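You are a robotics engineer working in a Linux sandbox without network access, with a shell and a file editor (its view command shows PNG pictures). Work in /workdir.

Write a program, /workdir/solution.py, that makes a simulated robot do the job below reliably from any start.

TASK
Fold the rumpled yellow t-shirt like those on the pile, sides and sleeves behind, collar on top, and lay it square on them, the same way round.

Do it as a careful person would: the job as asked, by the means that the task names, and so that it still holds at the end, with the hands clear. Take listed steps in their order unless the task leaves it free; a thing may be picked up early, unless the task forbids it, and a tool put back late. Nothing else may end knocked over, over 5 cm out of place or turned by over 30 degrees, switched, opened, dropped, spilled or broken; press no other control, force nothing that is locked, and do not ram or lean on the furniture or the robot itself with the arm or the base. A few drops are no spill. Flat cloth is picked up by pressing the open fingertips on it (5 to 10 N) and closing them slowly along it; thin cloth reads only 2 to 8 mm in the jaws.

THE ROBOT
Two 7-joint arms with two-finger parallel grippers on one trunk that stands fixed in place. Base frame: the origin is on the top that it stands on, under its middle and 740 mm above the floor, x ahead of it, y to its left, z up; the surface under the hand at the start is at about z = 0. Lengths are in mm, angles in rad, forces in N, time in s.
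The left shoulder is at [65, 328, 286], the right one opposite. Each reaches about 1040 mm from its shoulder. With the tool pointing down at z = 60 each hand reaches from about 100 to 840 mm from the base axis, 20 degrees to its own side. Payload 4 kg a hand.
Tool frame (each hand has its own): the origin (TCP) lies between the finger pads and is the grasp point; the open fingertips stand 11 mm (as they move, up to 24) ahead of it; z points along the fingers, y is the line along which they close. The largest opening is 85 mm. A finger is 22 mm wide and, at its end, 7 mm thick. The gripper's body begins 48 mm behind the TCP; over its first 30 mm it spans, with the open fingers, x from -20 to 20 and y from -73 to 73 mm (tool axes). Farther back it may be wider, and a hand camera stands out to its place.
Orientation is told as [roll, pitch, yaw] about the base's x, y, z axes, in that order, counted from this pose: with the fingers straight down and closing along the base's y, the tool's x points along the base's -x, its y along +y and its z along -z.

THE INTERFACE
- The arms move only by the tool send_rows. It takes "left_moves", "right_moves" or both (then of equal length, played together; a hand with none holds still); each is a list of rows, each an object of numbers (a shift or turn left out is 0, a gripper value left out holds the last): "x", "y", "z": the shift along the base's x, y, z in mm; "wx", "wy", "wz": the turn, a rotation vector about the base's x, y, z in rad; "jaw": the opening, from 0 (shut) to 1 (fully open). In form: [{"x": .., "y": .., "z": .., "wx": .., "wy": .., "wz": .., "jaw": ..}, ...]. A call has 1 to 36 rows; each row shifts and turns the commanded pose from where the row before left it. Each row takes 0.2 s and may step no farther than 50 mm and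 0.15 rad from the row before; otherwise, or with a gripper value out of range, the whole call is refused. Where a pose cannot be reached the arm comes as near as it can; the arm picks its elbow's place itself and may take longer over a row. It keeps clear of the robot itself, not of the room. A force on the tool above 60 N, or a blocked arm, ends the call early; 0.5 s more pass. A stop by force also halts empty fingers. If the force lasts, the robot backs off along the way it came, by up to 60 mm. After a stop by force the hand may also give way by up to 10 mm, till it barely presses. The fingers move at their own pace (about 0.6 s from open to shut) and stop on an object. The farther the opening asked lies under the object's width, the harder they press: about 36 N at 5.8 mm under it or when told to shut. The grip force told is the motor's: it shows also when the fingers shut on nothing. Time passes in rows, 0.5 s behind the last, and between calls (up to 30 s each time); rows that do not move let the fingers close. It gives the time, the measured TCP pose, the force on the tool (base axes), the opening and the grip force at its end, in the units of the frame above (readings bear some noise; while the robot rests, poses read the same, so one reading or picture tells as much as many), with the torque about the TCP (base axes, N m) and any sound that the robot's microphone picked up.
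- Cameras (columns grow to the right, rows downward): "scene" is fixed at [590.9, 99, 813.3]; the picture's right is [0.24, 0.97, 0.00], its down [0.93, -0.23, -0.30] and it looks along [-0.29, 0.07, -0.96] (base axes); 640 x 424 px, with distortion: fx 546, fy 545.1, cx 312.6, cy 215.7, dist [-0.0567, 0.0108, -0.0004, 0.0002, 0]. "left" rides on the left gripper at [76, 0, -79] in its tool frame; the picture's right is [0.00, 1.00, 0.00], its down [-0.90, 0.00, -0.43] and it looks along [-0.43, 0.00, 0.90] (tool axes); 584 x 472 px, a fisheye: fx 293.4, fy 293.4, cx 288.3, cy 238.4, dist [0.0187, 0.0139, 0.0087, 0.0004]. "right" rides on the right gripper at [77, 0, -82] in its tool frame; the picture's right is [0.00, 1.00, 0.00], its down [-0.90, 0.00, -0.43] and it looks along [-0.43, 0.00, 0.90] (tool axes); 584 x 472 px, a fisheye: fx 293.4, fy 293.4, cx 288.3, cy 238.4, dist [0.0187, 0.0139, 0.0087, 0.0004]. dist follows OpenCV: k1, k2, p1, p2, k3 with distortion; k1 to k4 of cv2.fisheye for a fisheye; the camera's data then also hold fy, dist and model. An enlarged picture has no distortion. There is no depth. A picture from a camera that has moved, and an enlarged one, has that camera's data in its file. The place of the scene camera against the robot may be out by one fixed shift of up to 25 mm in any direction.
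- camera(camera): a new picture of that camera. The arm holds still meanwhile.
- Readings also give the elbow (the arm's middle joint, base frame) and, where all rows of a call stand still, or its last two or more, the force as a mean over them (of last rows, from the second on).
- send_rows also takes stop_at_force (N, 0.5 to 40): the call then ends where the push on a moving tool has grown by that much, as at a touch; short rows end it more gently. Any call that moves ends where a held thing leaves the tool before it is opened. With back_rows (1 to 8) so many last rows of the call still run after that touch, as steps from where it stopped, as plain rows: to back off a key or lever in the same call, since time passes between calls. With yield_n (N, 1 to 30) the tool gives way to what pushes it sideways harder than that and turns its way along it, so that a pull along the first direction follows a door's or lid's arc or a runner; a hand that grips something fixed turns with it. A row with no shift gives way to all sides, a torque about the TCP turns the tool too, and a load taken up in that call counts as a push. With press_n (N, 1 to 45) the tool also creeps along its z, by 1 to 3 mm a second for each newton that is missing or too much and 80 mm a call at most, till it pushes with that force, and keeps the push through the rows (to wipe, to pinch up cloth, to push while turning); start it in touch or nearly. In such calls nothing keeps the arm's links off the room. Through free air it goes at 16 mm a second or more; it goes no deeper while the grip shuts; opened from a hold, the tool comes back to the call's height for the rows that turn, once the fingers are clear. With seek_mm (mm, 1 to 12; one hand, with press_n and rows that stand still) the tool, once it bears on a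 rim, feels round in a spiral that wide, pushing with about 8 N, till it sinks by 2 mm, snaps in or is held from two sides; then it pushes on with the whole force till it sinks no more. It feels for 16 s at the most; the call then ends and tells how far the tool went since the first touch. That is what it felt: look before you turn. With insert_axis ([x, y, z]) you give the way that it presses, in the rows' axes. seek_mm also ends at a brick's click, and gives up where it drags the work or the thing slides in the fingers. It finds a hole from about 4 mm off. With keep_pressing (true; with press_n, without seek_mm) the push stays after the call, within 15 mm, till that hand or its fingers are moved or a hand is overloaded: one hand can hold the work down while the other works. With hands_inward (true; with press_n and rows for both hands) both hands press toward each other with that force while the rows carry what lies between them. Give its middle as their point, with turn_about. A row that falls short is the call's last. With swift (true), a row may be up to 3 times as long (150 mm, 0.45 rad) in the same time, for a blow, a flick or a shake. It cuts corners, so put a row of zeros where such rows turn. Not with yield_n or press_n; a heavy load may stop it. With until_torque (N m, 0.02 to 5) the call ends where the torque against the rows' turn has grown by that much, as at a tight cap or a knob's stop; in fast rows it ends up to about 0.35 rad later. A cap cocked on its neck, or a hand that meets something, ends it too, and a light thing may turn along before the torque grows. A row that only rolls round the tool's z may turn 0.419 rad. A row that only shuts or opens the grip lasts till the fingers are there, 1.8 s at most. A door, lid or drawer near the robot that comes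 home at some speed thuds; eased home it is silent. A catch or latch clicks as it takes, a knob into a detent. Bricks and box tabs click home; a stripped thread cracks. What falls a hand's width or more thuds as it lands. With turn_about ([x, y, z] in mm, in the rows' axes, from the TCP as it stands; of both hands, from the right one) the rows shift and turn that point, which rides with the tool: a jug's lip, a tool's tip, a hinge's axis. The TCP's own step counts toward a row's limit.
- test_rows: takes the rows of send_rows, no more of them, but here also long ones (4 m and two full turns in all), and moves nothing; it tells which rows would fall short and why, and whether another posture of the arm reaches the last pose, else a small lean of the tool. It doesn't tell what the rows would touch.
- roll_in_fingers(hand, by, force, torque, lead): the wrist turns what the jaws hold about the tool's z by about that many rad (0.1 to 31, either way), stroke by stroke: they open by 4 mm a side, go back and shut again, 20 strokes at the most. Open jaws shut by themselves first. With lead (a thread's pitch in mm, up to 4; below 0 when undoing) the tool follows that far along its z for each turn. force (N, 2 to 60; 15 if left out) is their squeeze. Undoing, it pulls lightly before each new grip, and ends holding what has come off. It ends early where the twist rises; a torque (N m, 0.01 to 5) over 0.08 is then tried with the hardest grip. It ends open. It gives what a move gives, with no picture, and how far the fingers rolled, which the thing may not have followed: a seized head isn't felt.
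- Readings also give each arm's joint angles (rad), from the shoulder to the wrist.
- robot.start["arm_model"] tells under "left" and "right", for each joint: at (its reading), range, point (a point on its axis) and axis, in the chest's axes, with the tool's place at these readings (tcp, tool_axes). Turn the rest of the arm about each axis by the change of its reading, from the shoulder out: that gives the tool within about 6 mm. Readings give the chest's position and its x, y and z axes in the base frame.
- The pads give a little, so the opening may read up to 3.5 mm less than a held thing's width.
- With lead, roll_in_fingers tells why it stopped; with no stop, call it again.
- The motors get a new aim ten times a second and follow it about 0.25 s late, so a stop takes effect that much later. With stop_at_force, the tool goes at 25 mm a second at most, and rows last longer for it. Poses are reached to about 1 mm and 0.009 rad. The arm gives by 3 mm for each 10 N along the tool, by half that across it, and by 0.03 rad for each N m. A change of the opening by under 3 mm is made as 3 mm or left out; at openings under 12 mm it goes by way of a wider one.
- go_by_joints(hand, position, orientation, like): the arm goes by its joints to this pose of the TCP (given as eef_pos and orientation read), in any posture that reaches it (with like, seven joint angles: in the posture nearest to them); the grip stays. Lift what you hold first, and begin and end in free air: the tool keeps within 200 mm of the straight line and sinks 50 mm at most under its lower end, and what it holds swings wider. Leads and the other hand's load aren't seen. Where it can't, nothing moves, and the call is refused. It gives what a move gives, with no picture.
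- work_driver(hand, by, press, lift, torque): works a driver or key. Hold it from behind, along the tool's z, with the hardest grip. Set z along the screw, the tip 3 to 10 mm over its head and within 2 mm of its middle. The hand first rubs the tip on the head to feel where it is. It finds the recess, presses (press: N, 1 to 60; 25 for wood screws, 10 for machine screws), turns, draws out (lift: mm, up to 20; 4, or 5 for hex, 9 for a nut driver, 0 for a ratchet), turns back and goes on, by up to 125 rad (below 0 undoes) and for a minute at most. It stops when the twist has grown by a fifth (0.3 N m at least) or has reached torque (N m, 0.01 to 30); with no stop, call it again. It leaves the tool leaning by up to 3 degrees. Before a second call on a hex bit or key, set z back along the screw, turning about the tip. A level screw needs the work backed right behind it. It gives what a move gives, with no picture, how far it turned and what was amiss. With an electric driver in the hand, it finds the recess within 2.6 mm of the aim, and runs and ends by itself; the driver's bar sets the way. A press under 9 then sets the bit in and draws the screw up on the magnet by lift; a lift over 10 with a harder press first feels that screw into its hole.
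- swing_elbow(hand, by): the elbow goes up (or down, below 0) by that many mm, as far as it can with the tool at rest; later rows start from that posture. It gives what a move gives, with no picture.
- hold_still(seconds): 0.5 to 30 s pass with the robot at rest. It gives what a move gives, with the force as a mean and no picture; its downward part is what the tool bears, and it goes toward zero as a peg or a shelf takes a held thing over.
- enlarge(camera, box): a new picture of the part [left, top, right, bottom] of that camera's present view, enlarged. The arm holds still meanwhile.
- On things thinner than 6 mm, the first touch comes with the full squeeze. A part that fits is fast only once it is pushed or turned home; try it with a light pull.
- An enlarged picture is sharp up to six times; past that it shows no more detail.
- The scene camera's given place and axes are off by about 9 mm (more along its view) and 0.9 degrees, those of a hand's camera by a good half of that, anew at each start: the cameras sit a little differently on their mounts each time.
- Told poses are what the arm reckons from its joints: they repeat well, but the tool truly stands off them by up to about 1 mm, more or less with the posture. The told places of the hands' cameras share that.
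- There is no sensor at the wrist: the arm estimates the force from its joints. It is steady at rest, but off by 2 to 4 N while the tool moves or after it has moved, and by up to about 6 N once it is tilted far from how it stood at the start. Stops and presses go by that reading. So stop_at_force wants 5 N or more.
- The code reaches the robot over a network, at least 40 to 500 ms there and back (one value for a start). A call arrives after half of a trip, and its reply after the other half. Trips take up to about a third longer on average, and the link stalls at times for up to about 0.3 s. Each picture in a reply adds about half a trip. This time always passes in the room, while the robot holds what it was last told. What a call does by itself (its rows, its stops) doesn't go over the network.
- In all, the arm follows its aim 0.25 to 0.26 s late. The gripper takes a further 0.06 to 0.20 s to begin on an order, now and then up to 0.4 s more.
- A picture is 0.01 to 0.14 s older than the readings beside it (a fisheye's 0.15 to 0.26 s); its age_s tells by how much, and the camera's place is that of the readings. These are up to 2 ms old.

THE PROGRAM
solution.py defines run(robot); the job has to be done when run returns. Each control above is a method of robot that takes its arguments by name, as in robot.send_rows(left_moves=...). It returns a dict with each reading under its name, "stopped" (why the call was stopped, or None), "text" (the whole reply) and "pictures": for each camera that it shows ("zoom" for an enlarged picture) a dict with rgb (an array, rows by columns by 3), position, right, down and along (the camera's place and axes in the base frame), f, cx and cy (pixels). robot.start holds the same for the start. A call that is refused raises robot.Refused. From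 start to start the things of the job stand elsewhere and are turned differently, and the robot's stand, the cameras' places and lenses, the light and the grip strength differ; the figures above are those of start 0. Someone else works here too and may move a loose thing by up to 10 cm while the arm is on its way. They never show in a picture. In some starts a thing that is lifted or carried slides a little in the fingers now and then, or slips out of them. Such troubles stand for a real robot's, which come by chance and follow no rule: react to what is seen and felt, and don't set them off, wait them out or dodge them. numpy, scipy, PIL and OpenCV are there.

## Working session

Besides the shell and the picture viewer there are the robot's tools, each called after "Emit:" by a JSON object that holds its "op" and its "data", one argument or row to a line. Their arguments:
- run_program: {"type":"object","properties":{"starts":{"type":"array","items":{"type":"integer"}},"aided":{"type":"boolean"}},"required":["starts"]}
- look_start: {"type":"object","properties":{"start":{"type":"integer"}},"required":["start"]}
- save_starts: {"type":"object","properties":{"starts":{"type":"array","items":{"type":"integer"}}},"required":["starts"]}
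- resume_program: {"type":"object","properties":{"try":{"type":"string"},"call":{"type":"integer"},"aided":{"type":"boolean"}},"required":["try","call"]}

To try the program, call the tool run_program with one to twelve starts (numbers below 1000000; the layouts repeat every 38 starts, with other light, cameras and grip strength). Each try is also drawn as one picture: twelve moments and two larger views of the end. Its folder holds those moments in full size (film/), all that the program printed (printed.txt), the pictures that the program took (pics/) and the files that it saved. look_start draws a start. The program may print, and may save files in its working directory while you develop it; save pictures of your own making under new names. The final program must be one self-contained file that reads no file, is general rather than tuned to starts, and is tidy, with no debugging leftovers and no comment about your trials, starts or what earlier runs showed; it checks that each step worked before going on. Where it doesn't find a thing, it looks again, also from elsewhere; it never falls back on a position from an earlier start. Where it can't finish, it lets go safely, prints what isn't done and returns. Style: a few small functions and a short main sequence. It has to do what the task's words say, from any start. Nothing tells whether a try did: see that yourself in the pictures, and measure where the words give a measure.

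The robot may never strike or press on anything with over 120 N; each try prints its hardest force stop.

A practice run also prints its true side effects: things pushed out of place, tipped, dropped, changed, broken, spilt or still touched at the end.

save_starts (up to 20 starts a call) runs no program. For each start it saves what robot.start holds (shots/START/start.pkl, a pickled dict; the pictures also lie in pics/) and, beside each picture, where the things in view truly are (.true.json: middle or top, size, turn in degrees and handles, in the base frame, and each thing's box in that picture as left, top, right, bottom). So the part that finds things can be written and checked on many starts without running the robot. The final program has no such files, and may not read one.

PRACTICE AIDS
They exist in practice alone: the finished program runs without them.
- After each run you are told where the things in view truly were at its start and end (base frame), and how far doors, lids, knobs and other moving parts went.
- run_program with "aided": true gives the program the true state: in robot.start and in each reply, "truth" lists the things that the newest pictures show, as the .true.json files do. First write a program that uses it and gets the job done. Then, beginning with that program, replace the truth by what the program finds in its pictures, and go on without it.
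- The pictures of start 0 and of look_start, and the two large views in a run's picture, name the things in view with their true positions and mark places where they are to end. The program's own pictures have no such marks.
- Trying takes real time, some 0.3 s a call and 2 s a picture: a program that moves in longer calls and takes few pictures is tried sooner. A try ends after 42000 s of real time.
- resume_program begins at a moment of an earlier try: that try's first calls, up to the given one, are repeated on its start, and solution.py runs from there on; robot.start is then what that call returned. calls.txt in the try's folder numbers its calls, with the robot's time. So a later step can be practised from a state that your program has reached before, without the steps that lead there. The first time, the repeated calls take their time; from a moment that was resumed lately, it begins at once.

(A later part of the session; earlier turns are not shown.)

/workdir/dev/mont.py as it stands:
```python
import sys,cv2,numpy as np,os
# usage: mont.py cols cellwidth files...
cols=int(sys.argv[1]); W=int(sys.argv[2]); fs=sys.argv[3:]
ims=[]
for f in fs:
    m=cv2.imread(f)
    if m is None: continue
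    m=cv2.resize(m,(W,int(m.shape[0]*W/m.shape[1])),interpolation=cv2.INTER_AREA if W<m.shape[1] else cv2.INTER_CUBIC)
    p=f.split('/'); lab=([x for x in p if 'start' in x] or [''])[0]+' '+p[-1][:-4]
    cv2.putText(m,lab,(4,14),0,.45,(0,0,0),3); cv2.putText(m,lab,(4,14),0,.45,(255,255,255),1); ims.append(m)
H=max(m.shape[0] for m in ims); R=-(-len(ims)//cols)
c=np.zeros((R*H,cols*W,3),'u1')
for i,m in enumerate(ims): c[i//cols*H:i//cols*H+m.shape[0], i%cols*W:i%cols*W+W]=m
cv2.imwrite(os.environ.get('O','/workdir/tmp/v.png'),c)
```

Emit:
{"op": "run_program", "data": {
  "starts": [1,7,9,17,8,32,11,0,13,3,37,2],
  "aided": true
}}

```text
start 1: the program crashed; ended at 200 s after 74 calls; force stops 0; side effects: none; picture: runs/009_start1/film.png
truly, at the start (base frame, mm): yellow t-shirt middle [508.0, -63.0, 32.0], its own corners (two of the hem, then the upper outer ends) [[428.0, -61.0, 1.0], [501.0, -59.0, 1.0], [550.0, -165.0, 1.0], [459.0, 18.0, 1.0]], the middle of its top edge [590.0, -92.0, 5.0], 21% lying open; folded green t-shirt middle [537.0, 327.0, 31.0], turned 91.0 degrees; folded blue t-shirt middle [526.0, 334.0, 10.0], turned 89.0 degrees
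truly, at the end (base frame, mm): yellow t-shirt middle [391.0, 7.0, 9.0], its own corners (two of the hem, then the upper outer ends) [[175.0, -49.0, 14.0], [218.0, 167.0, 2.0], [507.0, 184.0, 1.0], [454.0, -150.0, 1.0]], the middle of its top edge [583.0, -11.0, 5.0], 78% lying open
Not done: the shirt does not come to lie flat
Traceback (most recent call last):
  File "solution.py", line 880, in run
    spread(bench, shirt)
    ~~~~~~^^^^^^^^^^^^^^
  File "solution.py", line 783, in spread
    raise Trouble('the shirt does not come to lie flat')
<run_path>.Trouble: the shirt does not come to lie flat

During handling of the above exception, another exception occurred:

Traceback (most recent call last):
  File "solution.py", line 887, in run
    let_go(arms, HANDS)
    ~~~~~~^^^^^^^^^^^^^
  File "solution.py", line 683, in let_go
    arms.move(*({h: arms.at(h, share * back[h] + [0, 0, lift], jaw=jaw) for h in hands}
    ~~~~~~~~~^^^^^^^^^^^^^^^^^^^^^^^^^^^^^^^^^^^^^^^^^^^^^^^^^^^^^^^^^^^^^^^^^^^^^^^^^^
  File "solution.py", line 274, in move
    self.now = self.robot.send_rows(**{h + '_moves': r[first:first + 36] for h, r in rows.items()}, **options)
               ~~~~~~~~~~~~~~~~~~~~^^^^^^^^^^^^^^^^^^^^^^^^^^^^^^^^^^^^^^^^^^^^^^^^^^^^^^^^^^^^^^^^^^^^^^^^^^^
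Refused: row 12 steps farther than a row can; nothing moved

start 7: the program crashed; ended at 153 s after 53 calls; force stops 0; side effects: toddler tee is still touched; picture: runs/009_start7/film.png
truly, at the start (base frame, mm): yellow t-shirt middle [540.0, -66.0, 32.0], its own corners (two of the hem, then the upper outer ends) [[463.0, -88.0, 1.0], [533.0, -64.0, 1.0], [609.0, -152.0, 1.0], [470.0, -3.0, 1.0]], the middle of its top edge [627.0, -70.0, 5.0], 21% lying open; folded green t-shirt middle [537.0, 326.0, 31.0], turned 91.0 degrees; folded blue t-shirt middle [526.0, 334.0, 10.0], turned 89.0 degrees
truly, at the end (base frame, mm): yellow t-shirt middle [415.0, 287.0, 238.0], its own corners (two of the hem, then the upper outer ends) [[264.0, 289.0, 432.0], [564.0, 255.0, 430.0], [597.0, 268.0, 115.0], [250.0, 286.0, 103.0]], the middle of its top edge [418.0, 258.0, 42.0], 14% lying open; folded green t-shirt middle [537.0, 326.0, 31.0], turned 91.0 degrees
Traceback (most recent call last):
  File "solution.py", line 880, in run
    spread(bench, shirt)
    ~~~~~~^^^^^^^^^^^^^^
  File "solution.py", line 781, in spread
    elif lay_out(bench, shirt) and lies_flat(bench, shirt):
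         ~~~~~~~^^^^^^^^^^^^^^
  File "solution.py", line 758, in lay_out
    shift_cloth(arms, bench.hem_track(start, place, direct and face_up, width), outs)
    ~~~~~~~~~~~^^^^^^^^^^^^^^^^^^^^^^^^^^^^^^^^^^^^^^^^^^^^^^^^^^^^^^^^^^^^^^^^^^^^^^
  File "solution.py", line 692, in shift_cloth
    follow(arms, paths, step=step)
    ~~~~~~^^^^^^^^^^^^^^^^^^^^^^^^
  File "solution.py", line 673, in follow
    while stations and not arms.move(*stations, step=step) and not arms.now['stopped']:
                           ~~~~~~~~~^^^^^^^^^^^^^^^^^^^^^^
  File "solution.py", line 274, in move
    self.now = self.robot.send_rows(**{h + '_moves': r[first:first + 36] for h, r in rows.items()}, **options)
               ~~~~~~~~~~~~~~~~~~~~^^^^^^^^^^^^^^^^^^^^^^^^^^^^^^^^^^^^^^^^^^^^^^^^^^^^^^^^^^^^^^^^^^^^^^^^^^^
Refused: row 17 steps farther than a row can; nothing moved

start 9: the program ran to its end; ended at 131 s after 48 calls; force stops 0; side effects: none; picture: runs/009_start9/film.png
truly, at the start (base frame, mm): yellow t-shirt middle [413.0, 35.0, 32.0], its own corners (two of the hem, then the upper outer ends) [[336.0, 19.0, 1.0], [406.0, 38.0, 1.0], [478.0, -54.0, 1.0], [347.0, 103.0, 1.0]], the middle of its top edge [500.0, 26.0, 5.0], 21% lying open; folded green t-shirt middle [487.0, 377.0, 31.0], turned 91.0 degrees; folded blue t-shirt middle [476.0, 384.0, 10.0], turned 89.0 degrees
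truly, at the end (base frame, mm): yellow t-shirt middle [499.0, -39.0, 19.0], its own corners (two of the hem, then the upper outer ends) [[405.0, -107.0, 53.0], [618.0, 7.0, 45.0], [670.0, 78.0, 7.0], [362.0, -127.0, 6.0]], the middle of its top edge [496.0, -2.0, 2.0], 29% lying open
Not done: stopped in row 17 (left hand): the arm was blocked (arm near the other arm); the commanded pose is now the measured one

start 17: the program ran to its end; ended at 118 s after 51 calls; force stops 0; side effects: none; picture: runs/009_start17/film.png
truly, at the start (base frame, mm): yellow t-shirt middle [461.0, -48.0, 32.0], its own corners (two of the hem, then the upper outer ends) [[387.0, -20.0, 1.0], [457.0, -42.0, 1.0], [466.0, -158.0, 1.0], [443.0, 45.0, 1.0]], the middle of its top edge [529.0, -103.0, 5.0], 21% lying open; folded green t-shirt middle [487.0, 377.0, 31.0], turned 91.0 degrees; folded blue t-shirt middle [476.0, 384.0, 10.0], turned 89.0 degrees
truly, at the end (base frame, mm): yellow t-shirt middle [390.0, -60.0, 9.0], its own corners (two of the hem, then the upper outer ends) [[474.0, 166.0, 2.0], [222.0, 82.0, 12.0], [214.0, -201.0, 7.0], [615.0, -129.0, 1.0]], the middle of its top edge [384.0, -81.0, 2.0], 65% lying open; folded green t-shirt middle [487.0, 377.0, 31.0], turned 91.0 degrees; folded blue t-shirt middle [476.0, 384.0, 10.0], turned 89.0 degrees
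Not done: stopped in row 4 (left hand): the held thing left the tool; the commanded pose is now the measured one

start 8: the program crashed; ended at 145 s after 57 calls; force stops 0; side effects: toddler tee is still touched; picture: runs/009_start8/film.png
truly, at the start (base frame, mm): yellow t-shirt middle [415.0, -3.0, 32.0], its own corners (two of the hem, then the upper outer ends) [[336.0, -8.0, 1.0], [408.0, 1.0, 1.0], [465.0, -101.0, 1.0], [359.0, 74.0, 1.0]], the middle of its top edge [499.0, -25.0, 5.0], 20% lying open; folded green t-shirt middle [387.0, 377.0, 31.0], turned 91.0 degrees; folded blue t-shirt middle [376.0, 384.0, 10.0], turned 89.0 degrees
truly, at the end (base frame, mm): yellow t-shirt middle [381.0, 6.0, 6.0], its own corners (two of the hem, then the upper outer ends) [[230.0, -88.0, 14.0], [211.0, 134.0, 18.0], [472.0, 219.0, 7.0], [513.0, -61.0, 3.0]], the middle of its top edge [575.0, -14.0, 2.0], 70% lying open; folded green t-shirt middle [387.0, 377.0, 31.0], turned 91.0 degrees; folded blue t-shirt middle [376.0, 384.0, 10.0], turned 89.0 degrees
Traceback (most recent call last):
  File "solution.py", line 881, in run
    fold_sides(bench, shirt)
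    ~~~~~~~~~~^^^^^^^^^^^^^^
  File "solution.py", line 821, in fold_sides
    fold_side(bench, shirt, -1, line)
    ~~~~~~~~~^^^^^^^^^^^^^^^^^^^^^^^^
  File "solution.py", line 809, in fold_side
    fold(bench, shirt, grips, ends, outs, 34)
    ~~~~^^^^^^^^^^^^^^^^^^^^^^^^^^^^^^^^^^^^^
  File "solution.py", line 797, in fold
    shift_cloth(bench.arms, track, turned(outs, shirt.place[2]))
    ~~~~~~~~~~~^^^^^^^^^^^^^^^^^^^^^^^^^^^^^^^^^^^^^^^^^^^^^^^^^
  File "solution.py", line 693, in shift_cloth
    let_go(arms, paths, jaw - 0.2)
    ~~~~~~^^^^^^^^^^^^^^^^^^^^^^^^
  File "solution.py", line 683, in let_go
    arms.move(*({h: arms.at(h, share * back[h] + [0, 0, lift], jaw=jaw) for h in hands}
    ~~~~~~~~~^^^^^^^^^^^^^^^^^^^^^^^^^^^^^^^^^^^^^^^^^^^^^^^^^^^^^^^^^^^^^^^^^^^^^^^^^^
  File "solution.py", line 274, in move
    self.now = self.robot.send_rows(**{h + '_moves': r[first:first + 36] for h, r in rows.items()}, **options)
               ~~~~~~~~~~~~~~~~~~~~^^^^^^^^^^^^^^^^^^^^^^^^^^^^^^^^^^^^^^^^^^^^^^^^^^^^^^^^^^^^^^^^^^^^^^^^^^^
Refused: row 1 steps farther than a row can; nothing moved

start 32: the program ran to its end; ended at 122 s after 51 calls; force stops 0; side effects: none; picture: runs/009_start32/film.png
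truly, at the start (base frame, mm): yellow t-shirt middle [378.0, 104.0, 32.0], its own corners (two of the hem, then the upper outer ends) [[299.0, 99.0, 1.0], [371.0, 108.0, 1.0], [428.0, 6.0, 1.0], [322.0, 181.0, 1.0]], the middle of its top edge [462.0, 82.0, 5.0], 21% lying open; folded green t-shirt middle [337.0, 427.0, 31.0], turned 91.0 degrees; folded blue t-shirt middle [326.0, 434.0, 10.0], turned 89.0 degrees
truly, at the end (base frame, mm): yellow t-shirt middle [390.0, 94.0, 6.0], its own corners (two of the hem, then the upper outer ends) [[253.0, -86.0, 2.0], [510.0, -91.0, 2.0], [554.0, 150.0, -63.0], [182.0, 197.0, 1.0]], the middle of its top edge [404.0, 84.0, 2.0], 61% lying open
Not done: stopped in row 3 (left hand): the held thing left the tool; the commanded pose is now the measured one

start 11: the program ran to its end; ended at 146 s after 52 calls; force stops 0; side effects: none; picture: runs/009_start11/film.png
truly, at the start (base frame, mm): yellow t-shirt middle [329.0, 83.0, 32.0], its own corners (two of the hem, then the upper outer ends) [[250.0, 86.0, 1.0], [323.0, 87.0, 1.0], [368.0, -20.0, 1.0], [282.0, 165.0, 1.0]], the middle of its top edge [410.0, 52.0, 5.0], 20% lying open; folded green t-shirt middle [287.0, 377.0, 31.0], turned 91.0 degrees; folded blue t-shirt middle [276.0, 384.0, 10.0], turned 89.0 degrees
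truly, at the end (base frame, mm): yellow t-shirt middle [373.0, -4.0, 19.0], its own corners (two of the hem, then the upper outer ends) [[362.0, -11.0, 50.0], [351.0, 26.0, 47.0], [534.0, 77.0, -50.0], [285.0, -48.0, 3.0]], the middle of its top edge [396.0, 8.0, 2.0], 22% lying open
Not done: stopped in row 2 (right hand): the arm was blocked (forearm on the other arm); the commanded pose is now the measured one

start 0: the program ran to its end; ended at 173 s after 66 calls; force stops 0; side effects: none; picture: runs/009_start0/film.png
truly, at the start (base frame, mm): yellow t-shirt middle [493.0, 134.0, 32.0], its own corners (two of the hem, then the upper outer ends) [[433.0, 82.0, 1.0], [486.0, 133.0, 1.0], [592.0, 85.0, 1.0], [403.0, 162.0, 1.0]], the middle of its top edge [574.0, 166.0, 5.0], 21% lying open; folded green t-shirt middle [290.0, 399.0, 31.0], turned 136.0 degrees; folded blue t-shirt middle [277.0, 396.0, 10.0], turned 134.0 degrees
truly, at the end (base frame, mm): yellow t-shirt middle [392.0, 28.0, 7.0], its own corners (two of the hem, then the upper outer ends) [[211.0, -78.0, 32.0], [221.0, 134.0, 15.0], [436.0, 204.0, 1.0], [487.0, -5.0, 17.0]], the middle of its top edge [588.0, 28.0, 2.0], 69% lying open; folded green t-shirt middle [290.0, 399.0, 31.0], turned 136.0 degrees; folded blue t-shirt middle [277.0, 396.0, 10.0], turned 134.0 degrees
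Not done: the hands did not get to the cloth

start 13: the program crashed; ended at 196 s after 74 calls; force stops 0; side effects: none; picture: runs/009_start13/film.png
truly, at the start (base frame, mm): yellow t-shirt middle [541.0, -187.0, 32.0], its own corners (two of the hem, then the upper outer ends) [[511.0, -113.0, 1.0], [542.0, -179.0, 1.0], [463.0, -265.0, 1.0], [596.0, -110.0, 1.0]], the middle of its top edge [546.0, -273.0, 5.0], 21% lying open
truly, at the end (base frame, mm): yellow t-shirt middle [417.0, -24.0, 5.0], its own corners (two of the hem, then the upper outer ends) [[222.0, 69.0, 16.0], [494.0, 152.0, 8.0], [593.0, -44.0, 1.0], [314.0, -196.0, 17.0]], the middle of its top edge [485.0, -208.0, 2.0], 80% lying open
Not done: the shirt does not come to lie flat
Traceback (most recent call last):
  File "solution.py", line 880, in run
    spread(bench, shirt)
    ~~~~~~^^^^^^^^^^^^^^
  File "solution.py", line 783, in spread
    raise Trouble('the shirt does not come to lie flat')
<run_path>.Trouble: the shirt does not come to lie flat

During handling of the above exception, another exception occurred:

Traceback (most recent call last):
  File "solution.py", line 887, in run
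    let_go(arms, HANDS)
    ~~~~~~^^^^^^^^^^^^^
  File "solution.py", line 683, in let_go
    arms.move(*({h: arms.at(h, share * back[h] + [0, 0, lift], jaw=jaw) for h in hands}
    ~~~~~~~~~^^^^^^^^^^^^^^^^^^^^^^^^^^^^^^^^^^^^^^^^^^^^^^^^^^^^^^^^^^^^^^^^^^^^^^^^^^
  File "solution.py", line 274, in move
    self.now = self.robot.send_rows(**{h + '_moves': r[first:first + 36] for h, r in rows.items()}, **options)
               ~~~~~~~~~~~~~~~~~~~~^^^^^^^^^^^^^^^^^^^^^^^^^^^^^^^^^^^^^^^^^^^^^^^^^^^^^^^^^^^^^^^^^^^^^^^^^^^
Refused: row 1 steps farther than a row can; nothing moved

start 3: the program ran to its end; ended at 171 s after 58 calls; force stops 0; side effects: none; picture: runs/009_start3/film.png
truly, at the start (base frame, mm): yellow t-shirt middle [535.0, -74.0, 32.0], its own corners (two of the hem, then the upper outer ends) [[487.0, -11.0, 1.0], [534.0, -67.0, 1.0], [480.0, -170.0, 1.0], [568.0, 14.0, 1.0]], the middle of its top edge [563.0, -157.0, 5.0], 21% lying open
truly, at the end (base frame, mm): yellow t-shirt middle [410.0, 7.0, 5.0], its own corners (two of the hem, then the upper outer ends) [[223.0, -145.0, 14.0], [209.0, 127.0, 19.0], [493.0, 199.0, 8.0], [540.0, -182.0, 2.0]], the middle of its top edge [606.0, 13.0, 4.0], 86% lying open
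Not done: the hands did not get to the cloth

start 37: the program ran to its end; ended at 107 s after 43 calls; force stops 1, the hardest at 75 N; side effects: none; picture: runs/009_start37/film.png
truly, at the start (base frame, mm): yellow t-shirt middle [331.0, 132.0, 32.0], its own corners (two of the hem, then the upper outer ends) [[296.0, 204.0, 1.0], [331.0, 140.0, 1.0], [259.0, 48.0, 1.0], [380.0, 213.0, 1.0]], the middle of its top edge [343.0, 46.0, 5.0], 21% lying open; folded green t-shirt middle [611.0, 346.0, 31.0], turned 46.0 degrees; folded blue t-shirt middle [608.0, 359.0, 10.0], turned 44.0 degrees
truly, at the end (base frame, mm): yellow t-shirt middle [358.0, 262.0, 9.0], its own corners (two of the hem, then the upper outer ends) [[588.0, 218.0, 7.0], [335.0, 34.0, 2.0], [136.0, 183.0, 1.0], [510.0, 397.0, 57.0]], the middle of its top edge [356.0, 213.0, 6.0], 63% lying open; folded green t-shirt middle [604.0, 343.0, 31.0], turned 33.0 degrees; folded blue t-shirt middle [646.0, 360.0, 10.0], turned 28.0 degrees
Not done: stopped in row 20 (left hand): the force on the tool passed its limit at 75 N (the readings are from after the stop); the commanded pose is now the measured one

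start 2: the program crashed; ended at 189 s after 84 calls; force stops 0; side effects: none; picture: runs/009_start2/film.png
truly, at the start (base frame, mm): yellow t-shirt middle [310.0, 95.0, 32.0], its own corners (two of the hem, then the upper outer ends) [[237.0, 127.0, 1.0], [305.0, 101.0, 1.0], [308.0, -16.0, 1.0], [296.0, 188.0, 1.0]], the middle of its top edge [374.0, 36.0, 5.0], 21% lying open; folded green t-shirt middle [540.0, 276.0, 31.0], turned 46.0 degrees; folded blue t-shirt middle [538.0, 289.0, 10.0], turned 44.0 degrees
truly, at the end (base frame, mm): yellow t-shirt middle [270.0, 0.0, 11.0], its own corners (two of the hem, then the upper outer ends) [[128.0, -11.0, 1.0], [388.0, 89.0, 2.0], [323.0, 212.0, 10.0], [271.0, -173.0, 1.0]], the middle of its top edge [372.0, -13.0, 5.0], 49% lying open
Not done: the shirt does not come to lie flat
Traceback (most recent call last):
  File "solution.py", line 880, in run
    spread(bench, shirt)
    ~~~~~~^^^^^^^^^^^^^^
  File "solution.py", line 783, in spread
    raise Trouble('the shirt does not come to lie flat')
<run_path>.Trouble: the shirt does not come to lie flat

During handling of the above exception, another exception occurred:

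Traceback (most recent call last):
  File "solution.py", line 887, in run
    let_go(arms, HANDS)
    ~~~~~~^^^^^^^^^^^^^
  File "solution.py", line 683, in let_go
    arms.move(*({h: arms.at(h, share * back[h] + [0, 0, lift], jaw=jaw) for h in hands}
    ~~~~~~~~~^^^^^^^^^^^^^^^^^^^^^^^^^^^^^^^^^^^^^^^^^^^^^^^^^^^^^^^^^^^^^^^^^^^^^^^^^^
  File "solution.py", line 274, in move
    self.now = self.robot.send_rows(**{h + '_moves': r[first:first + 36] for h, r in rows.items()}, **options)
               ~~~~~~~~~~~~~~~~~~~~^^^^^^^^^^^^^^^^^^^^^^^^^^^^^^^^^^^^^^^^^^^^^^^^^^^^^^^^^^^^^^^^^^^^^^^^^^^
Refused: row 13 steps farther than a row can; nothing moved
```

```bash
cd /workdir/runs; python3 ../dev/mont.py 9 200 $(for s in 1 7 9 17 8 32; do ls 009_start$s/d*.png | sed -n '3,11p'; done); grep -v TRUE 009_start1/log.txt | cut -c1-200 | sed -n '1,200p' | grep -v "^  travel" | head -60
```

```text
cfg {}
calib left [-6.41, -0.29] 0.76
calib right [-9.45, 7.72] 0.84
pile [539.43, 327.25] 182.74 221.04 44.0 -178.75
place [177.23, -4.15, -1.44] room 0.0 total 3.64
costs [1.73, 0.0, 0.0, 0.04, 1.88, 1.88, 0.0]
hem 0 [0.0, 0.0, 0.0] [0.0, 0.0] 605.71
tips [[551.75, -143.89], [463.89, 6.89]] [[-0.13, -0.99], [-0.43, 0.9]] right left
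  pinch[3] t=84.9 r=122 l:[455, 28, 30] F[-1, 0, 2] w47.1 q-0.1,-1.2 r:[548, -168, 29] F[1, 1, 1] w47.1 q0.1,-0.3
  pinch[5] t=86.6 r=181 l:[464, 8, 29] F[-2, 2, 8] w3.9 q-0.1,-1.2 r:[553, -144, 27] F[1, -2, 7] w3.6 q0.1,-0.4
  follow[3] t=88.7 r=244 l:[442, 42, 126] F[-2, 1, 2] w2.1 q-0.1,-1.1 r:[572, -180, 126] F[0, 2, -1] w3.6 q0.1,-0.3
  open_out[7] t=90.8 r=295 l:[449, 141, 402] F[-1, 0, 1] w2.1 q-0.2,-0.5 r:[449, -139, 400] F[1, 0, -1] w3.6 q0.1,-0.4
  open_out[4] t=95.1 r=396 l:[450, 220, 399] F[-1, -3, 1] w2.1 q-0.1,-0.3 r:[450, -219, 400] F[-1, 4, 0] w3.6 q0.1,-0.2 stopped in row 3 (right hand): the force on the tool changed by as much as was a
place [327.06, 150.78, -84.03] room 0.0 total 1.35
place [365.66, -93.73, 83.71] room 0.0 total 1.25
  open_out[1] t=98.2 r=464 l:[450, 207, 402] F[0, -1, 1] w2.1 q-0.1,-0.3 r:[450, -207, 400] F[1, 1, -1] w3.6 q0.1,-0.3
  follow[23] t=103.6 r=605 l:[190, 204, 32] F[2, -2, 3] w2.1 q0.1,-1.7 r:[600, 157, 31] F[-2, 0, 0] w3.6 q-0.1,0.7
  let_go[4] t=105.5 r=653 l:[198, 197, 161] F[-1, -2, 1] w30.0 q0.2,-1.8 r:[600, 155, 162] F[0, 2, -1] w29.7 q-0.1,0.7
hem 0.98 [345.36, -78.36, 85.51] [-157.45, 157.85] 287.33
print 356.0 width 259.37
place [410.73, -104.86, 89.27] room 0.0 total 7.97
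track lay_out 7.01 right: [217.97, -33.35, 29.0, 5.4, 0.0, 0.0, 0.0] -> [281.38, -77.99, 32.0, 5.48, 0.0, 0.3, 0.0] left: [475.97, -59.89, 29.0, 0.68, 0.0, 0.0, 0.0] -> [540.73, -81.34, 32.0, 0.77, 0.
  pinch[3] t=120.6 r=692 l:[458, -74, 30] F[0, -1, 4] w47.1 q0.1,1.7 r:[233, -50, 30] F[0, 0, -1] w47.1 q-0.1,1.1
  pinch[5] t=122.3 r=740 l:[474, -61, 26] F[-5, 0, 7] w2.4 q0.1,1.8 r:[220, -34, 26] F[5, -3, 7] w2.4 q-0.1,1.0
  follow[36] t=132.1 r=1004 l:[542, -51, 43] F[-5, -1, 2] w2.4 q-0.6,1.3 r:[282, -47, 44] F[4, 1, 0] w2.4 q-0.4,1.6
  follow[1] t=132.9 r=1027 l:[542, -81, 30] F[-4, 0, 2] w2.4 q-0.6,1.3 r:[281, -77, 30] F[5, 2, 1] w2.4 q-0.4,1.6
  let_go[4] t=134.8 r=1056 l:[543, -93, 159] F[0, -1, 1] w30.3 q-0.6,1.4 r:[279, -90, 158] F[-1, 1, 0] w30.3 q-0.8,1.8
hem 0.95 [391.19, -92.0, 90.01] [-148.37, 145.29] 457.94
print 1140.0 width 232.11
track lay_out 0.45 left: [502.78, -57.49, 29.0, 0.77, -0.0, 0.0, 0.0] -> [205.34, 111.23, 32.0, 2.33, 0.23, 0.1, 0.0] right: [270.69, -53.96, 29.0, 2.34, -0.0, 0.0, 0.0] -> [199.51, -120.8, 32.0, 3.9,
  pinch[3] t=150.5 r=1090 l:[520, -73, 30] F[-1, -1, 0] w47.1 q-0.6,1.3 r:[255, -70, 29] F[0, 1, 0] w46.8 q-0.4,-2.3
  pinch[5] t=152.7 r=1141 l:[503, -58, 26] F[1, -3, 6] w4.8 q-0.6,1.2 r:[271, -53, 26] F[-1, -1, 8] w4.8 q-0.4,-2.3
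  follow[36] t=161.1 r=1318 l:[235, 111, 42] F[0, -2, 2] w4.5 q0.2,-1.3 r:[230, -123, 42] F[0, 1, 1] w4.8 q-0.2,-1.6
  follow[1] t=162.0 r=1339 l:[204, 112, 30] F[1, -2, 0] w4.5 q0.2,-1.3 r:[199, -121, 30] F[1, 1, 1] w4.8 q-0.2,-1.7
  let_go[4] t=164.2 r=1378 l:[196, 108, 159] F[-1, -1, 0] w29.7 q-0.2,-0.8 r:[190, -116, 158] F[0, -1, -1] w30.0 q-0.6,-1.0
hem 0.91 [186.4, 11.8, -3.0] [-154.89, 149.97] 409.53
hem 0.91 [186.4, 11.8, -3.0] [-154.89, 149.97] 409.53
print 128.0 width 239.39
track lay_out 0.34 left: [224.24, 117.23, 29.0, 3.93, 0.0, 0.0, 0.0] -> [205.43, 114.87, 32.0, 3.9, 0.22, 0.11, 0.0] right: [225.39, -122.16, 29.0, 5.5, 0.0, 0.0, 0.0] -> [199.42, -124.44, 32.0, 5.47,
  pinch[3] t=176.5 r=1399 l:[206, 102, 28] F[0, -2, 3] w47.1 q0.0,-1.8 r:[210, -104, 29] F[0, 0, 1] w47.1 q-0.1,1.1
  pinch[5] t=178.8 r=1447 l:[226, 114, 28] F[-1, -4, 6] w3.6 q-0.0,-1.7 r:[226, -120, 27] F[-2, 4, 11] w3.6 q-0.1,1.2
  follow[36] t=186.9 r=1614 l:[234, 114, 44] F[-1, -7, 2] w3.3 q0.4,-2.2 r:[228, -127, 43] F[1, 5, 0] w3.3 q0.2,0.5
  follow[1] t=187.8 r=1631 l:[204, 114, 31] F[1, -5, 2] w3.3 q0.4,-2.3 r:[199, -125, 30] F[1, 5, 0] w3.3 q0.2,0.4
  let_go[4] t=190.6 r=1668 l:[194, 112, 159] F[0, -1, 0] w30.3 q0.4,-2.2 r:[190, -123, 158] F[-1, 1, 0] w30.3 q-0.1,0.7
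hem 0.92 [344.54, -150.96, 72.01] [-186.16, 190.46] 380.38
TROUBLE the shirt does not come to lie flat
```

View /workdir/tmp/v.png

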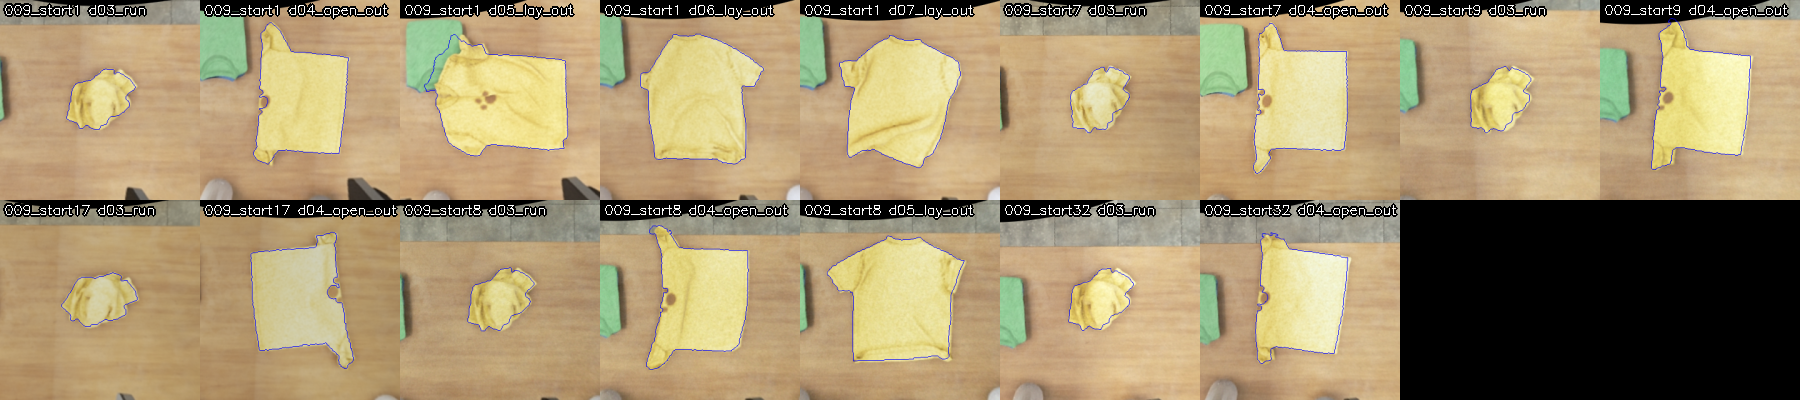

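```bash
cd /workdir/runs; for s in 9 11 37 0 3 8; do echo "== $s"; grep -v TRUE 009_start$s/log.txt | grep -E "^(calib|pile|costs|place)" | cut -c1-120 | head -7;  grep -v TRUE 009_start$s/log.txt | tail -7 | cut -c1-420; done
```

```text
== 9
calib left [2.02, 6.94] 0.93
calib right [-1.43, -1.41] 0.91
pile [489.58, 379.29] 186.42 223.49 48.0 -177.66
place [187.36, -0.3, -0.44] room 0.0 total 4.27
costs [1.96, 0.0, 0.0, 0.0, 2.3, 2.3, 0.0]
place [374.51, 153.97, -85.83] room 0.0 total 2.02
place [402.02, -107.23, 84.45] room 0.0 total 1.6
track lay_out 37.39 right: [562.57, -65.37, 29.0, 3.82, -0.0, 0.0, 0.0] -> [213.6, 134.55, 32.0, 5.49, 0.3, -0.0, 0.0] left: [293.93, -37.34, 29.0, 2.25, -0.0, 0.0, 0.0] -> [211.53, -135.54, 32.0, 3.92, 0.3, -0.0, 0.0]
  travel[15] t=119.2 r=663 l:[276, -51, 130] F[-1, 0, 0] w46.8 q-0.2,-0.3 r:[577, -82, 129] F[1, 1, -1] w47.1 q-0.1,0.2
  pinch[3] t=121.3 r=682 l:[276, -53, 29] F[1, 1, 1] w46.8 q-0.1,-0.3 r:[578, -83, 29] F[0, 1, -4] w47.1 q-0.1,0.2
  pinch[5] t=123.0 r=727 l:[294, -38, 27] F[-2, 1, 7] w2.4 q-0.1,-0.3 r:[566, -66, 28] F[2, -2, 6] w3.6 q-0.1,0.1
  follow[36] t=129.1 r=871 l:[388, -91, 460] F[0, 1, -1] w2.4 q-0.1,-0.6 r:[627, 22, 458] F[-2, 1, -3] w3.6 q-1.1,0.4 stops so far: 1 stopped in row 17 (left hand): the arm was blocked (arm near the other arm); the commanded pose is now the measured one
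TROUBLE stopped in row 17 (left hand): the arm was blocked (arm near the other arm); the commanded pose is now the measured one
  let_go[4] t=130.7 r=906 l:[386, -90, 470] F[0, 0, 0] w29.1 q-0.1,-0.6 r:[614, 13, 495] F[0, 1, -3] w29.7 q-1.1,0.5 left hand out of reach, approached as far as the arm can: row 2 (row 2: the arm would meet the other arm; short by 31.0 mm and 0.07 rad) stops so far: 1
== 11
calib left [-6.83, 5.98] 0.87
calib right [-0.55, -10.01] 0.93
pile [288.0, 375.0] 184.0 224.0 44.0 180.0
place [143.17, -3.04, -4.06] room 1.81 total 32.9
costs [2.1, 0.0, 0.0, 0.68, 28.32, 35.41, 18.32]
place [319.52, 157.01, -82.61] room 0.15 total 1.63
place [335.56, 71.37, -88.64] room 0.72 total 3.51
  travel[24] t=131.4 r=896 l:[181, 102, 128] F[-2, -3, 0] w47.2 q-0.5,1.0 r:[412, 120, 129] F[-2, 1, -2] w46.8 q-0.4,-1.8
  pinch[3] t=133.6 r=920 l:[179, 102, 29] F[0, -2, 0] w47.2 q-0.2,0.7 r:[412, 121, 29] F[0, -2, 0] w46.8 q-0.3,-1.9
  pinch[5] t=135.9 r=975 l:[165, 85, 26] F[4, -1, 4] w2.3 q-0.1,0.6 r:[426, 107, 26] F[-8, 0, 9] w4.4 q-0.3,-1.8
  follow[36] t=139.5 r=1062 l:[293, -16, 463] F[4, 2, 0] w2.3 q-0.4,0.8 r:[523, 116, 460] F[-7, -6, 0] w4.4 q-0.4,-1.1 left hand out of reach, approached as far as the arm can: row 14 (row 14: the arm would meet the other arm; short by 4.0 mm and 0.017 rad)
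  follow[24] t=144.1 r=1154 l:[312, -29, 467] F[3, 0, -1] w2.3 q-0.4,0.7 r:[531, 107, 458] F[-5, -2, 0] w4.4 q-0.8,-1.1 left hand out of reach, approached as far as the arm can: row 1 (row 1: the arm would meet the other arm; short by 4.0 mm and 0.017 rad) the right forearm leant on something, up to 69 N hardest press of base, trunk or arm so far: 67 N stops so far: 1 stopped in row 2 (right hand): the arm was blocke
TROUBLE stopped in row 2 (right hand): the arm was blocked (forearm on the other arm); the commanded pose is now the measured one
  let_go[4] t=145.6 r=1183 l:[310, -29, 482] F[-1, -2, -1] w30.4 q-0.4,0.7 r:[522, 99, 495] F[0, 1, 0] w30.4 q-0.8,-1.1 left hand out of reach, approached as far as the arm can: row 2 (row 2: the arm would meet the other arm; short by 24.0 mm and 0.052 rad) hardest press of base, trunk or arm so far: 67 N stops so far: 1
== 37
calib left [-8.4, 1.33] 0.84
calib right [-5.15, 2.78] 0.91
pile [613.41, 345.98] 184.38 225.95 36.0 137.12
place [161.02, 24.51, 15.52] room 1.1 total 7.86
costs [2.73, 0.0, 0.0, 0.66, 3.36, 3.36, 0.01]
place [447.89, 70.4, 121.15] room 1.15 total 14.31
place [473.65, 148.2, 172.62] room 1.74 total 33.98
  open_out[4] t=97.2 r=478 l:[450, 223, 400] F[0, -4, -1] w3.6 q0.1,-0.2 r:[449, -222, 400] F[-2, 5, 0] w4.3 q-0.7,-0.4 stopped in row 3 (left hand): the force on the tool changed by as much as was asked; the commanded pose now lies on the row's line, as far along as the tool got
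place [447.89, 70.4, 121.15] room 1.15 total 14.31
place [473.65, 148.2, 172.62] room 1.74 total 33.98
  open_out[1] t=99.7 r=545 l:[450, 211, 400] F[1, -1, 0] w3.6 q0.0,-0.3 r:[451, -210, 400] F[-1, 2, 0] w4.0 q-0.7,-0.5
  follow[20] t=104.6 r=699 l:[495, 407, 63] F[-2, -1, 0] w2.3 q-0.1,1.1 r:[129, 195, 37] F[0, 0, 0] w3.6 q-0.4,-2.8 stops so far: 1, the hardest at 75 N stopped in row 20 (left hand): the force on the tool passed its limit at 75 N (the readings are from after the stop); the commanded pose is now the measured one
TROUBLE stopped in row 20 (left hand): the force on the tool passed its limit at 75 N (the readings are from after the stop); the commanded pose is now the measured one
  let_go[4] t=106.5 r=755 l:[495, 406, 195] F[1, 2, 1] w29.0 q-0.2,1.1 r:[129, 194, 166] F[2, 0, -3] w29.7 q-0.4,-2.7 stops so far: 1, the hardest at 75 N
== 0
calib left [4.89, -1.09] 0.95
calib right [-2.24, -3.47] 0.86
pile [291.98, 402.04] 183.37 220.25 36.0 -133.32
place [179.33, -0.28, -0.09] room 0.0 total 12.33
costs [1.72, 0.0, 0.0, 0.0, 10.61, 26.26, 0.61]
place [320.73, -156.14, 83.85] room 0.0 total 1.26
place [361.46, 94.51, -83.36] room 0.0 total 1.22
edges [[-103.0, 152.0], [-106.0, 156.0], [-103.0, 159.0], [-99.0, 162.0], [-98.0, 191.0], [-95.0, 155.0], [-44.0, 79.0]] [1.11, 381.4]
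side 1 [[30.0, 127.52], [273.34, 137.0]] [[30.0, 48.85], [273.34, 39.36]]
track fold 0.0 left: [209.39, 119.59, 29.0, 3.29, -0.0, 0.0, 0.0] -> [221.34, 41.83, 34.0, 3.29, -0.06, 0.4, 0.0] right: [448.47, 165.93, 29.0, 3.17, -0.0, 0.0, 0.0] -> [463.3, 69.42, 34.0, 3.17, -0.06, 0.4, 0.0]
  travel[15] t=165.4 r=1472 l:[206, 143, 128] F[0, 1, -1] w47.3 q-1.1,-1.7 r:[448, 190, 130] F[2, -1, 1] w46.8 q0.7,-0.6
  pinch[3] t=170.1 r=1501 l:[207, 142, 52] F[1, 1, 1] w47.3 q-0.0,-1.1 r:[448, 189, 28] F[0, -2, 2] w46.8 q0.6,-0.6 left hand out of reach, approached as far as the arm can: row 3 (row 3: the arm would meet the other arm; short by 23.0 mm and 0.017 rad)
TROUBLE the hands did not get to the cloth
  let_go[4] t=173.4 r=1543 l:[207, 140, 182] F[0, 1, 0] w29.3 q-0.2,-1.1 r:[448, 189, 157] F[0, -1, 1] w28.8 q0.6,-0.7
== 3
calib left [0.19, 2.83] 0.92
calib right [1.88, 3.54] 0.94
pile [754.85, 202.2] 183.72 222.57 36.0 135.83
place [186.41, 1.63, 0.94] room 0.0 total 7.26
costs [1.84, 0.0, 0.0, 0.0, 5.42, 5.42, 1.48]
place [369.75, -149.8, 85.64] room 0.0 total 1.87
place [396.99, 115.79, -82.91] room 0.0 total 1.55
hem 0.93 [203.35, 3.02, 1.5] [-155.5, 156.02] 409.93
print 124.0 width 255.31
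track lay_out 38.53 right: [234.27, 129.27, 29.0, 3.94, 0.0, 0.0, 0.0] -> [209.51, 129.68, 32.0, 3.94, 0.3, 0.0, 0.0] left: [236.54, -126.04, 29.0, 2.37, 0.0, 0.0, 0.0] -> [213.71, -125.6, 32.0, 2.37, 0.3, 0.0, 0.0]
  travel[14] t=166.8 r=1149 l:[278, 57, 217] F[2, 30, 4] w46.9 q-0.2,-0.1 r:[276, -67, 218] F[-1, -31, -4] w47.3 q0.4,0.1 right hand out of reach, approached as far as the arm can: row 10 (row 10: the arm would meet the other arm; short by 12.0 mm and 0.0 rad)
  travel[5] t=167.9 r=1150 l:[278, 56, 217] F[0, 0, 0] w46.9 q-0.2,-0.0 r:[275, -67, 218] F[0, 0, 2] w47.3 q0.4,0.1 left hand out of reach, approached as far as the arm can: row 1 (row 1: the arm would meet the other arm; short by 31.0 mm and 0.017 rad) right hand out of reach, approached as far as the arm can: row 1 (row 1: the arm would meet the other arm; short by 33.0 mm and 0.017 rad) stops so far: 1 stopped in 
TROUBLE the hands did not get to the cloth
  let_go[4] t=170.9 r=1152 l:[277, 62, 346] F[0, -1, 0] w29.9 q-0.2,-0.1 r:[276, -72, 348] F[0, -1, 1] w30.3 q0.4,-0.0 stops so far: 1
== 8
calib left [-5.77, -2.63] 0.88
calib right [-7.75, -1.09] 0.83
pile [387.43, 376.25] 183.78 221.17 48.0 -178.75
place [175.08, 1.26, -0.05] room 0.07 total 3.74
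costs [1.79, 0.0, 0.0, 0.09, 1.78, 1.78, 0.0]
place [331.47, -153.26, 84.15] room 0.0 total 1.42
place [368.97, -89.13, 83.87] room 0.0 total 1.26
flat [188.42, -4.36, -1.55] 156.07 [3.4, 387.89] 398.11
side -1 [[30.0, -122.04], [317.27, -159.35]] [[30.0, -69.74], [317.27, -32.43]]
track fold 0.0 left: [215.11, -127.16, 29.0, -0.03, -0.0, 0.0, 0.0] -> [216.52, -74.89, 34.0, -0.03, -0.02, -0.7, 0.0] right: [501.26, -172.22, 29.0, 3.35, -0.0, 0.0, 0.0] -> [504.69, -45.34, 34.0, 3.35, -0.02, -0.7, 0.0]
  travel[31] t=137.4 r=1251 l:[215, -150, 128] F[2, 0, 2] w47.3 q0.3,2.1 r:[505, -197, 129] F[1, -1, -1] w47.3 q0.3,0.1
  pinch[3] t=138.5 r=1260 l:[214, -150, 29] F[2, 0, 4] w47.3 q0.3,2.1 r:[506, -195, 28] F[0, 0, -1] w47.3 q0.3,0.2
  pinch[5] t=140.1 r=1295 l:[216, -130, 29] F[0, -3, 6] w6.5 q0.2,2.2 r:[503, -173, 28] F[0, -3, 7] w4.4 q0.3,0.1
  follow[6] t=143.0 r=1372 l:[216, -72, 31] F[0, 0, 3] w6.0 q-0.7,2.5 r:[503, -44, 31] F[-1, -1, -1] w3.9 q0.5,-0.5
```

```bash
cd /workdir/runs; python3 ../dev/mont.py 9 200 $(for s in 11 0 13 3 37 2; do ls 009_start$s/d*.png | sed -n '2p;4,11p'; done)
```

```text
(no output)
```

View /workdir/tmp/v.png

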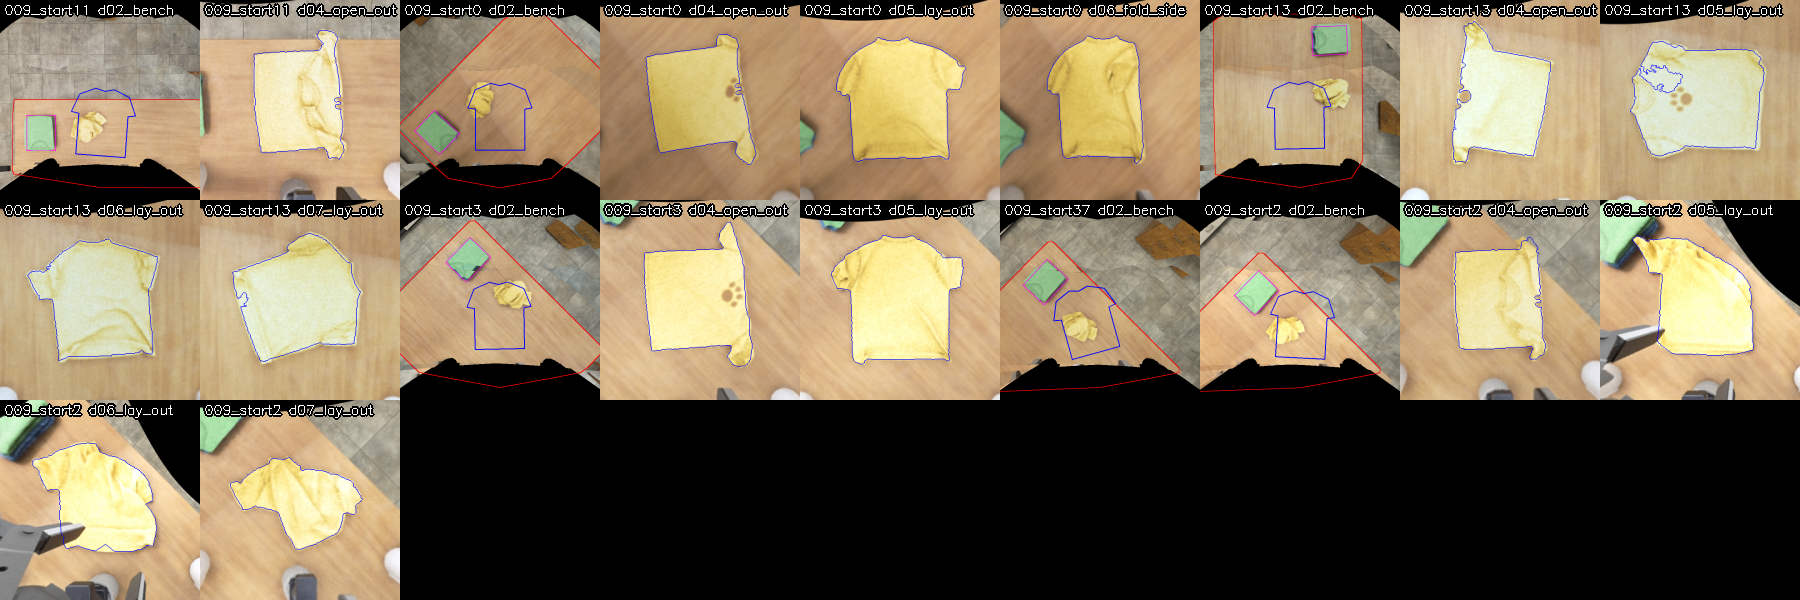

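```bash
cd /workdir/runs; cat ../tmp/geo.py | head -30; ls 009_start8/pics | head -40 | tr '\n' ' '; sed -n '1,12p' 009_start8/calls.txt | cut -c1-200; cat 009_start8/pics/$(ls 009_start8/pics | grep json | sed -n 8p) | tr -d ' \n' | cut -c1-700; echo; grep -A22 "def calibrate" ../dev/old/p3_look.py
```

```text
import numpy as np, cv2
def project(pic, P):
    d = np.asarray(P, float) - pic['position']
    x, y, z = d @ pic['right'], d @ pic['down'], d @ pic['along']
    k = pic.get('dist'); 
    if pic.get('model') == 'fisheye':
        r = np.hypot(x, y) + 1e-9; t = np.arctan2(r, z)
        s = t*(1+k[0]*t**2+k[1]*t**4+k[2]*t**6+k[3]*t**8)/r
        u, v = x*s, y*s; ok = t < 1.15
    else:
        ok = z > 1; z = np.maximum(z, 1)
        u, v = x/z, y/z
        if k is not None:
            r2 = u*u+v*v; ok &= r2 < 1.5
            s = 1+k[0]*r2+k[1]*r2**2+k[4]*r2**3
            u, v = u*s+2*k[2]*u*v+k[3]*(r2+2*u*u), v*s+k[2]*(r2+2*v*v)+2*k[3]*u*v
    U = pic['f']*u+pic['cx']; V = pic.get('fy', pic['f'])*v+pic['cy']
    return np.where(ok, U, -1e4), np.where(ok, V, -1e4)
def ortho(pic, x0=-400, x1=1000, y0=-900, y1=900, res=4, z=0):
    xs = np.arange(x1, x0, -res); ys = np.arange(y1, y0, -res)
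    X, Y = np.meshgrid(xs, ys, indexing='ij')
    u, v = project(pic, np.stack([X, Y, 0*X+z], -1))
    return cv2.remap(pic['rgb'], u.astype('f4'), v.astype('f4'), cv2.INTER_LINEAR)
import json
def load(f):
    p=json.load(open(f[:-4]+'.json'))
    p={k:(np.array(v) if isinstance(v,list) else v) for k,v in p.items()}
    p['rgb']=cv2.imread(f)[...,::-1].copy(); return p
000_left.json 000_left.png 000_right.json 000_right.png 000_scene.json 000_scene.png 006_left.json 006_left.png 007_right.json 007_right.png 010_left.json 010_left.png 013_left.json 013_left.png 015_right.json 015_right.png 018_right.json 018_right.png 021_left.json 021_left.png 022_right.json 022_right.png 024_left.json 024_left.png 025_right.json 025_right.png 028_left.json 028_left.png 029_right.json 029_right.png 032_left.json 032_left.png 033_right.json 033_right.png 035_left.json 035_left.png 036_right.json 036_right.png 039_left.json 039_left.png 1 7.8 s go_by_joints
2 15.0 s go_by_joints
3 17.4 s send_rows
4 17.4 s camera
5 17.6 s camera
6 22.9 s send_rows
7 22.9 s camera
8 29.9 s send_rows
9 30.0 s camera
10 34.6 s send_rows
11 34.7 s camera
12 40.9 s send_rows
{"position":[407.3,-15.3,501.9],"right":[-0.6899,-0.7239,0.0028],"down":[-0.6539,0.6248,0.4266],"along":[-0.3106,0.2924,-0.9044],"f":293.4,"cx":288.3,"cy":238.4,"fy":293.4,"dist":[0.0187,0.0139,0.0087,0.0004],"model":"fisheye","age_s":0.237}

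def calibrate(arms, hand, spot):
    """Find how the hand's camera sits off its told place: it sees the shirt from one place, turned both ways."""
    eye = arms.shoulder[hand][:2] + unit(spot - arms.shoulder[hand][:2]) * min(length(spot - arms.shoulder[hand][:2]), 470)
    seen, turns = [], []
    for swing in (-1.5, 1.5):
        yaw = arms.free_yaw(hand, eye) + swing
        arms.move({hand: pose(eye + 76 * toward(yaw), 420, yaw, 1)})
        pic = arms.picture(hand)
        seen.append(from_above(pic, pic['labels'], 0))
        turns.append(arms.turn(hand).as_matrix()[:2, :2])
    arms.move({hand: rest_aim(arms, hand)})
    both = (seen[0] != UNSEEN) & (seen[1] != UNSEEN)
    shapes = [blob((s == YELLOW) & both) for s in seen]
    if min(map(area, shapes)) > 5000 and not any((ndimage.binary_dilation(s) & ~both).any() for s in shapes):
        error = np.linalg.solve(turns[0] - turns[1], GRID[shapes[0]].mean(0) - GRID[shapes[1]].mean(0))
        log('calib', hand, error, [area(s) for s in shapes])  #D
        if length(error) < 18:
            arms.camera_error[hand][:2] += error


class Pile:
    """The top shirt of the pile: its middle, size and height, and the direction in which its collar lies."""
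```

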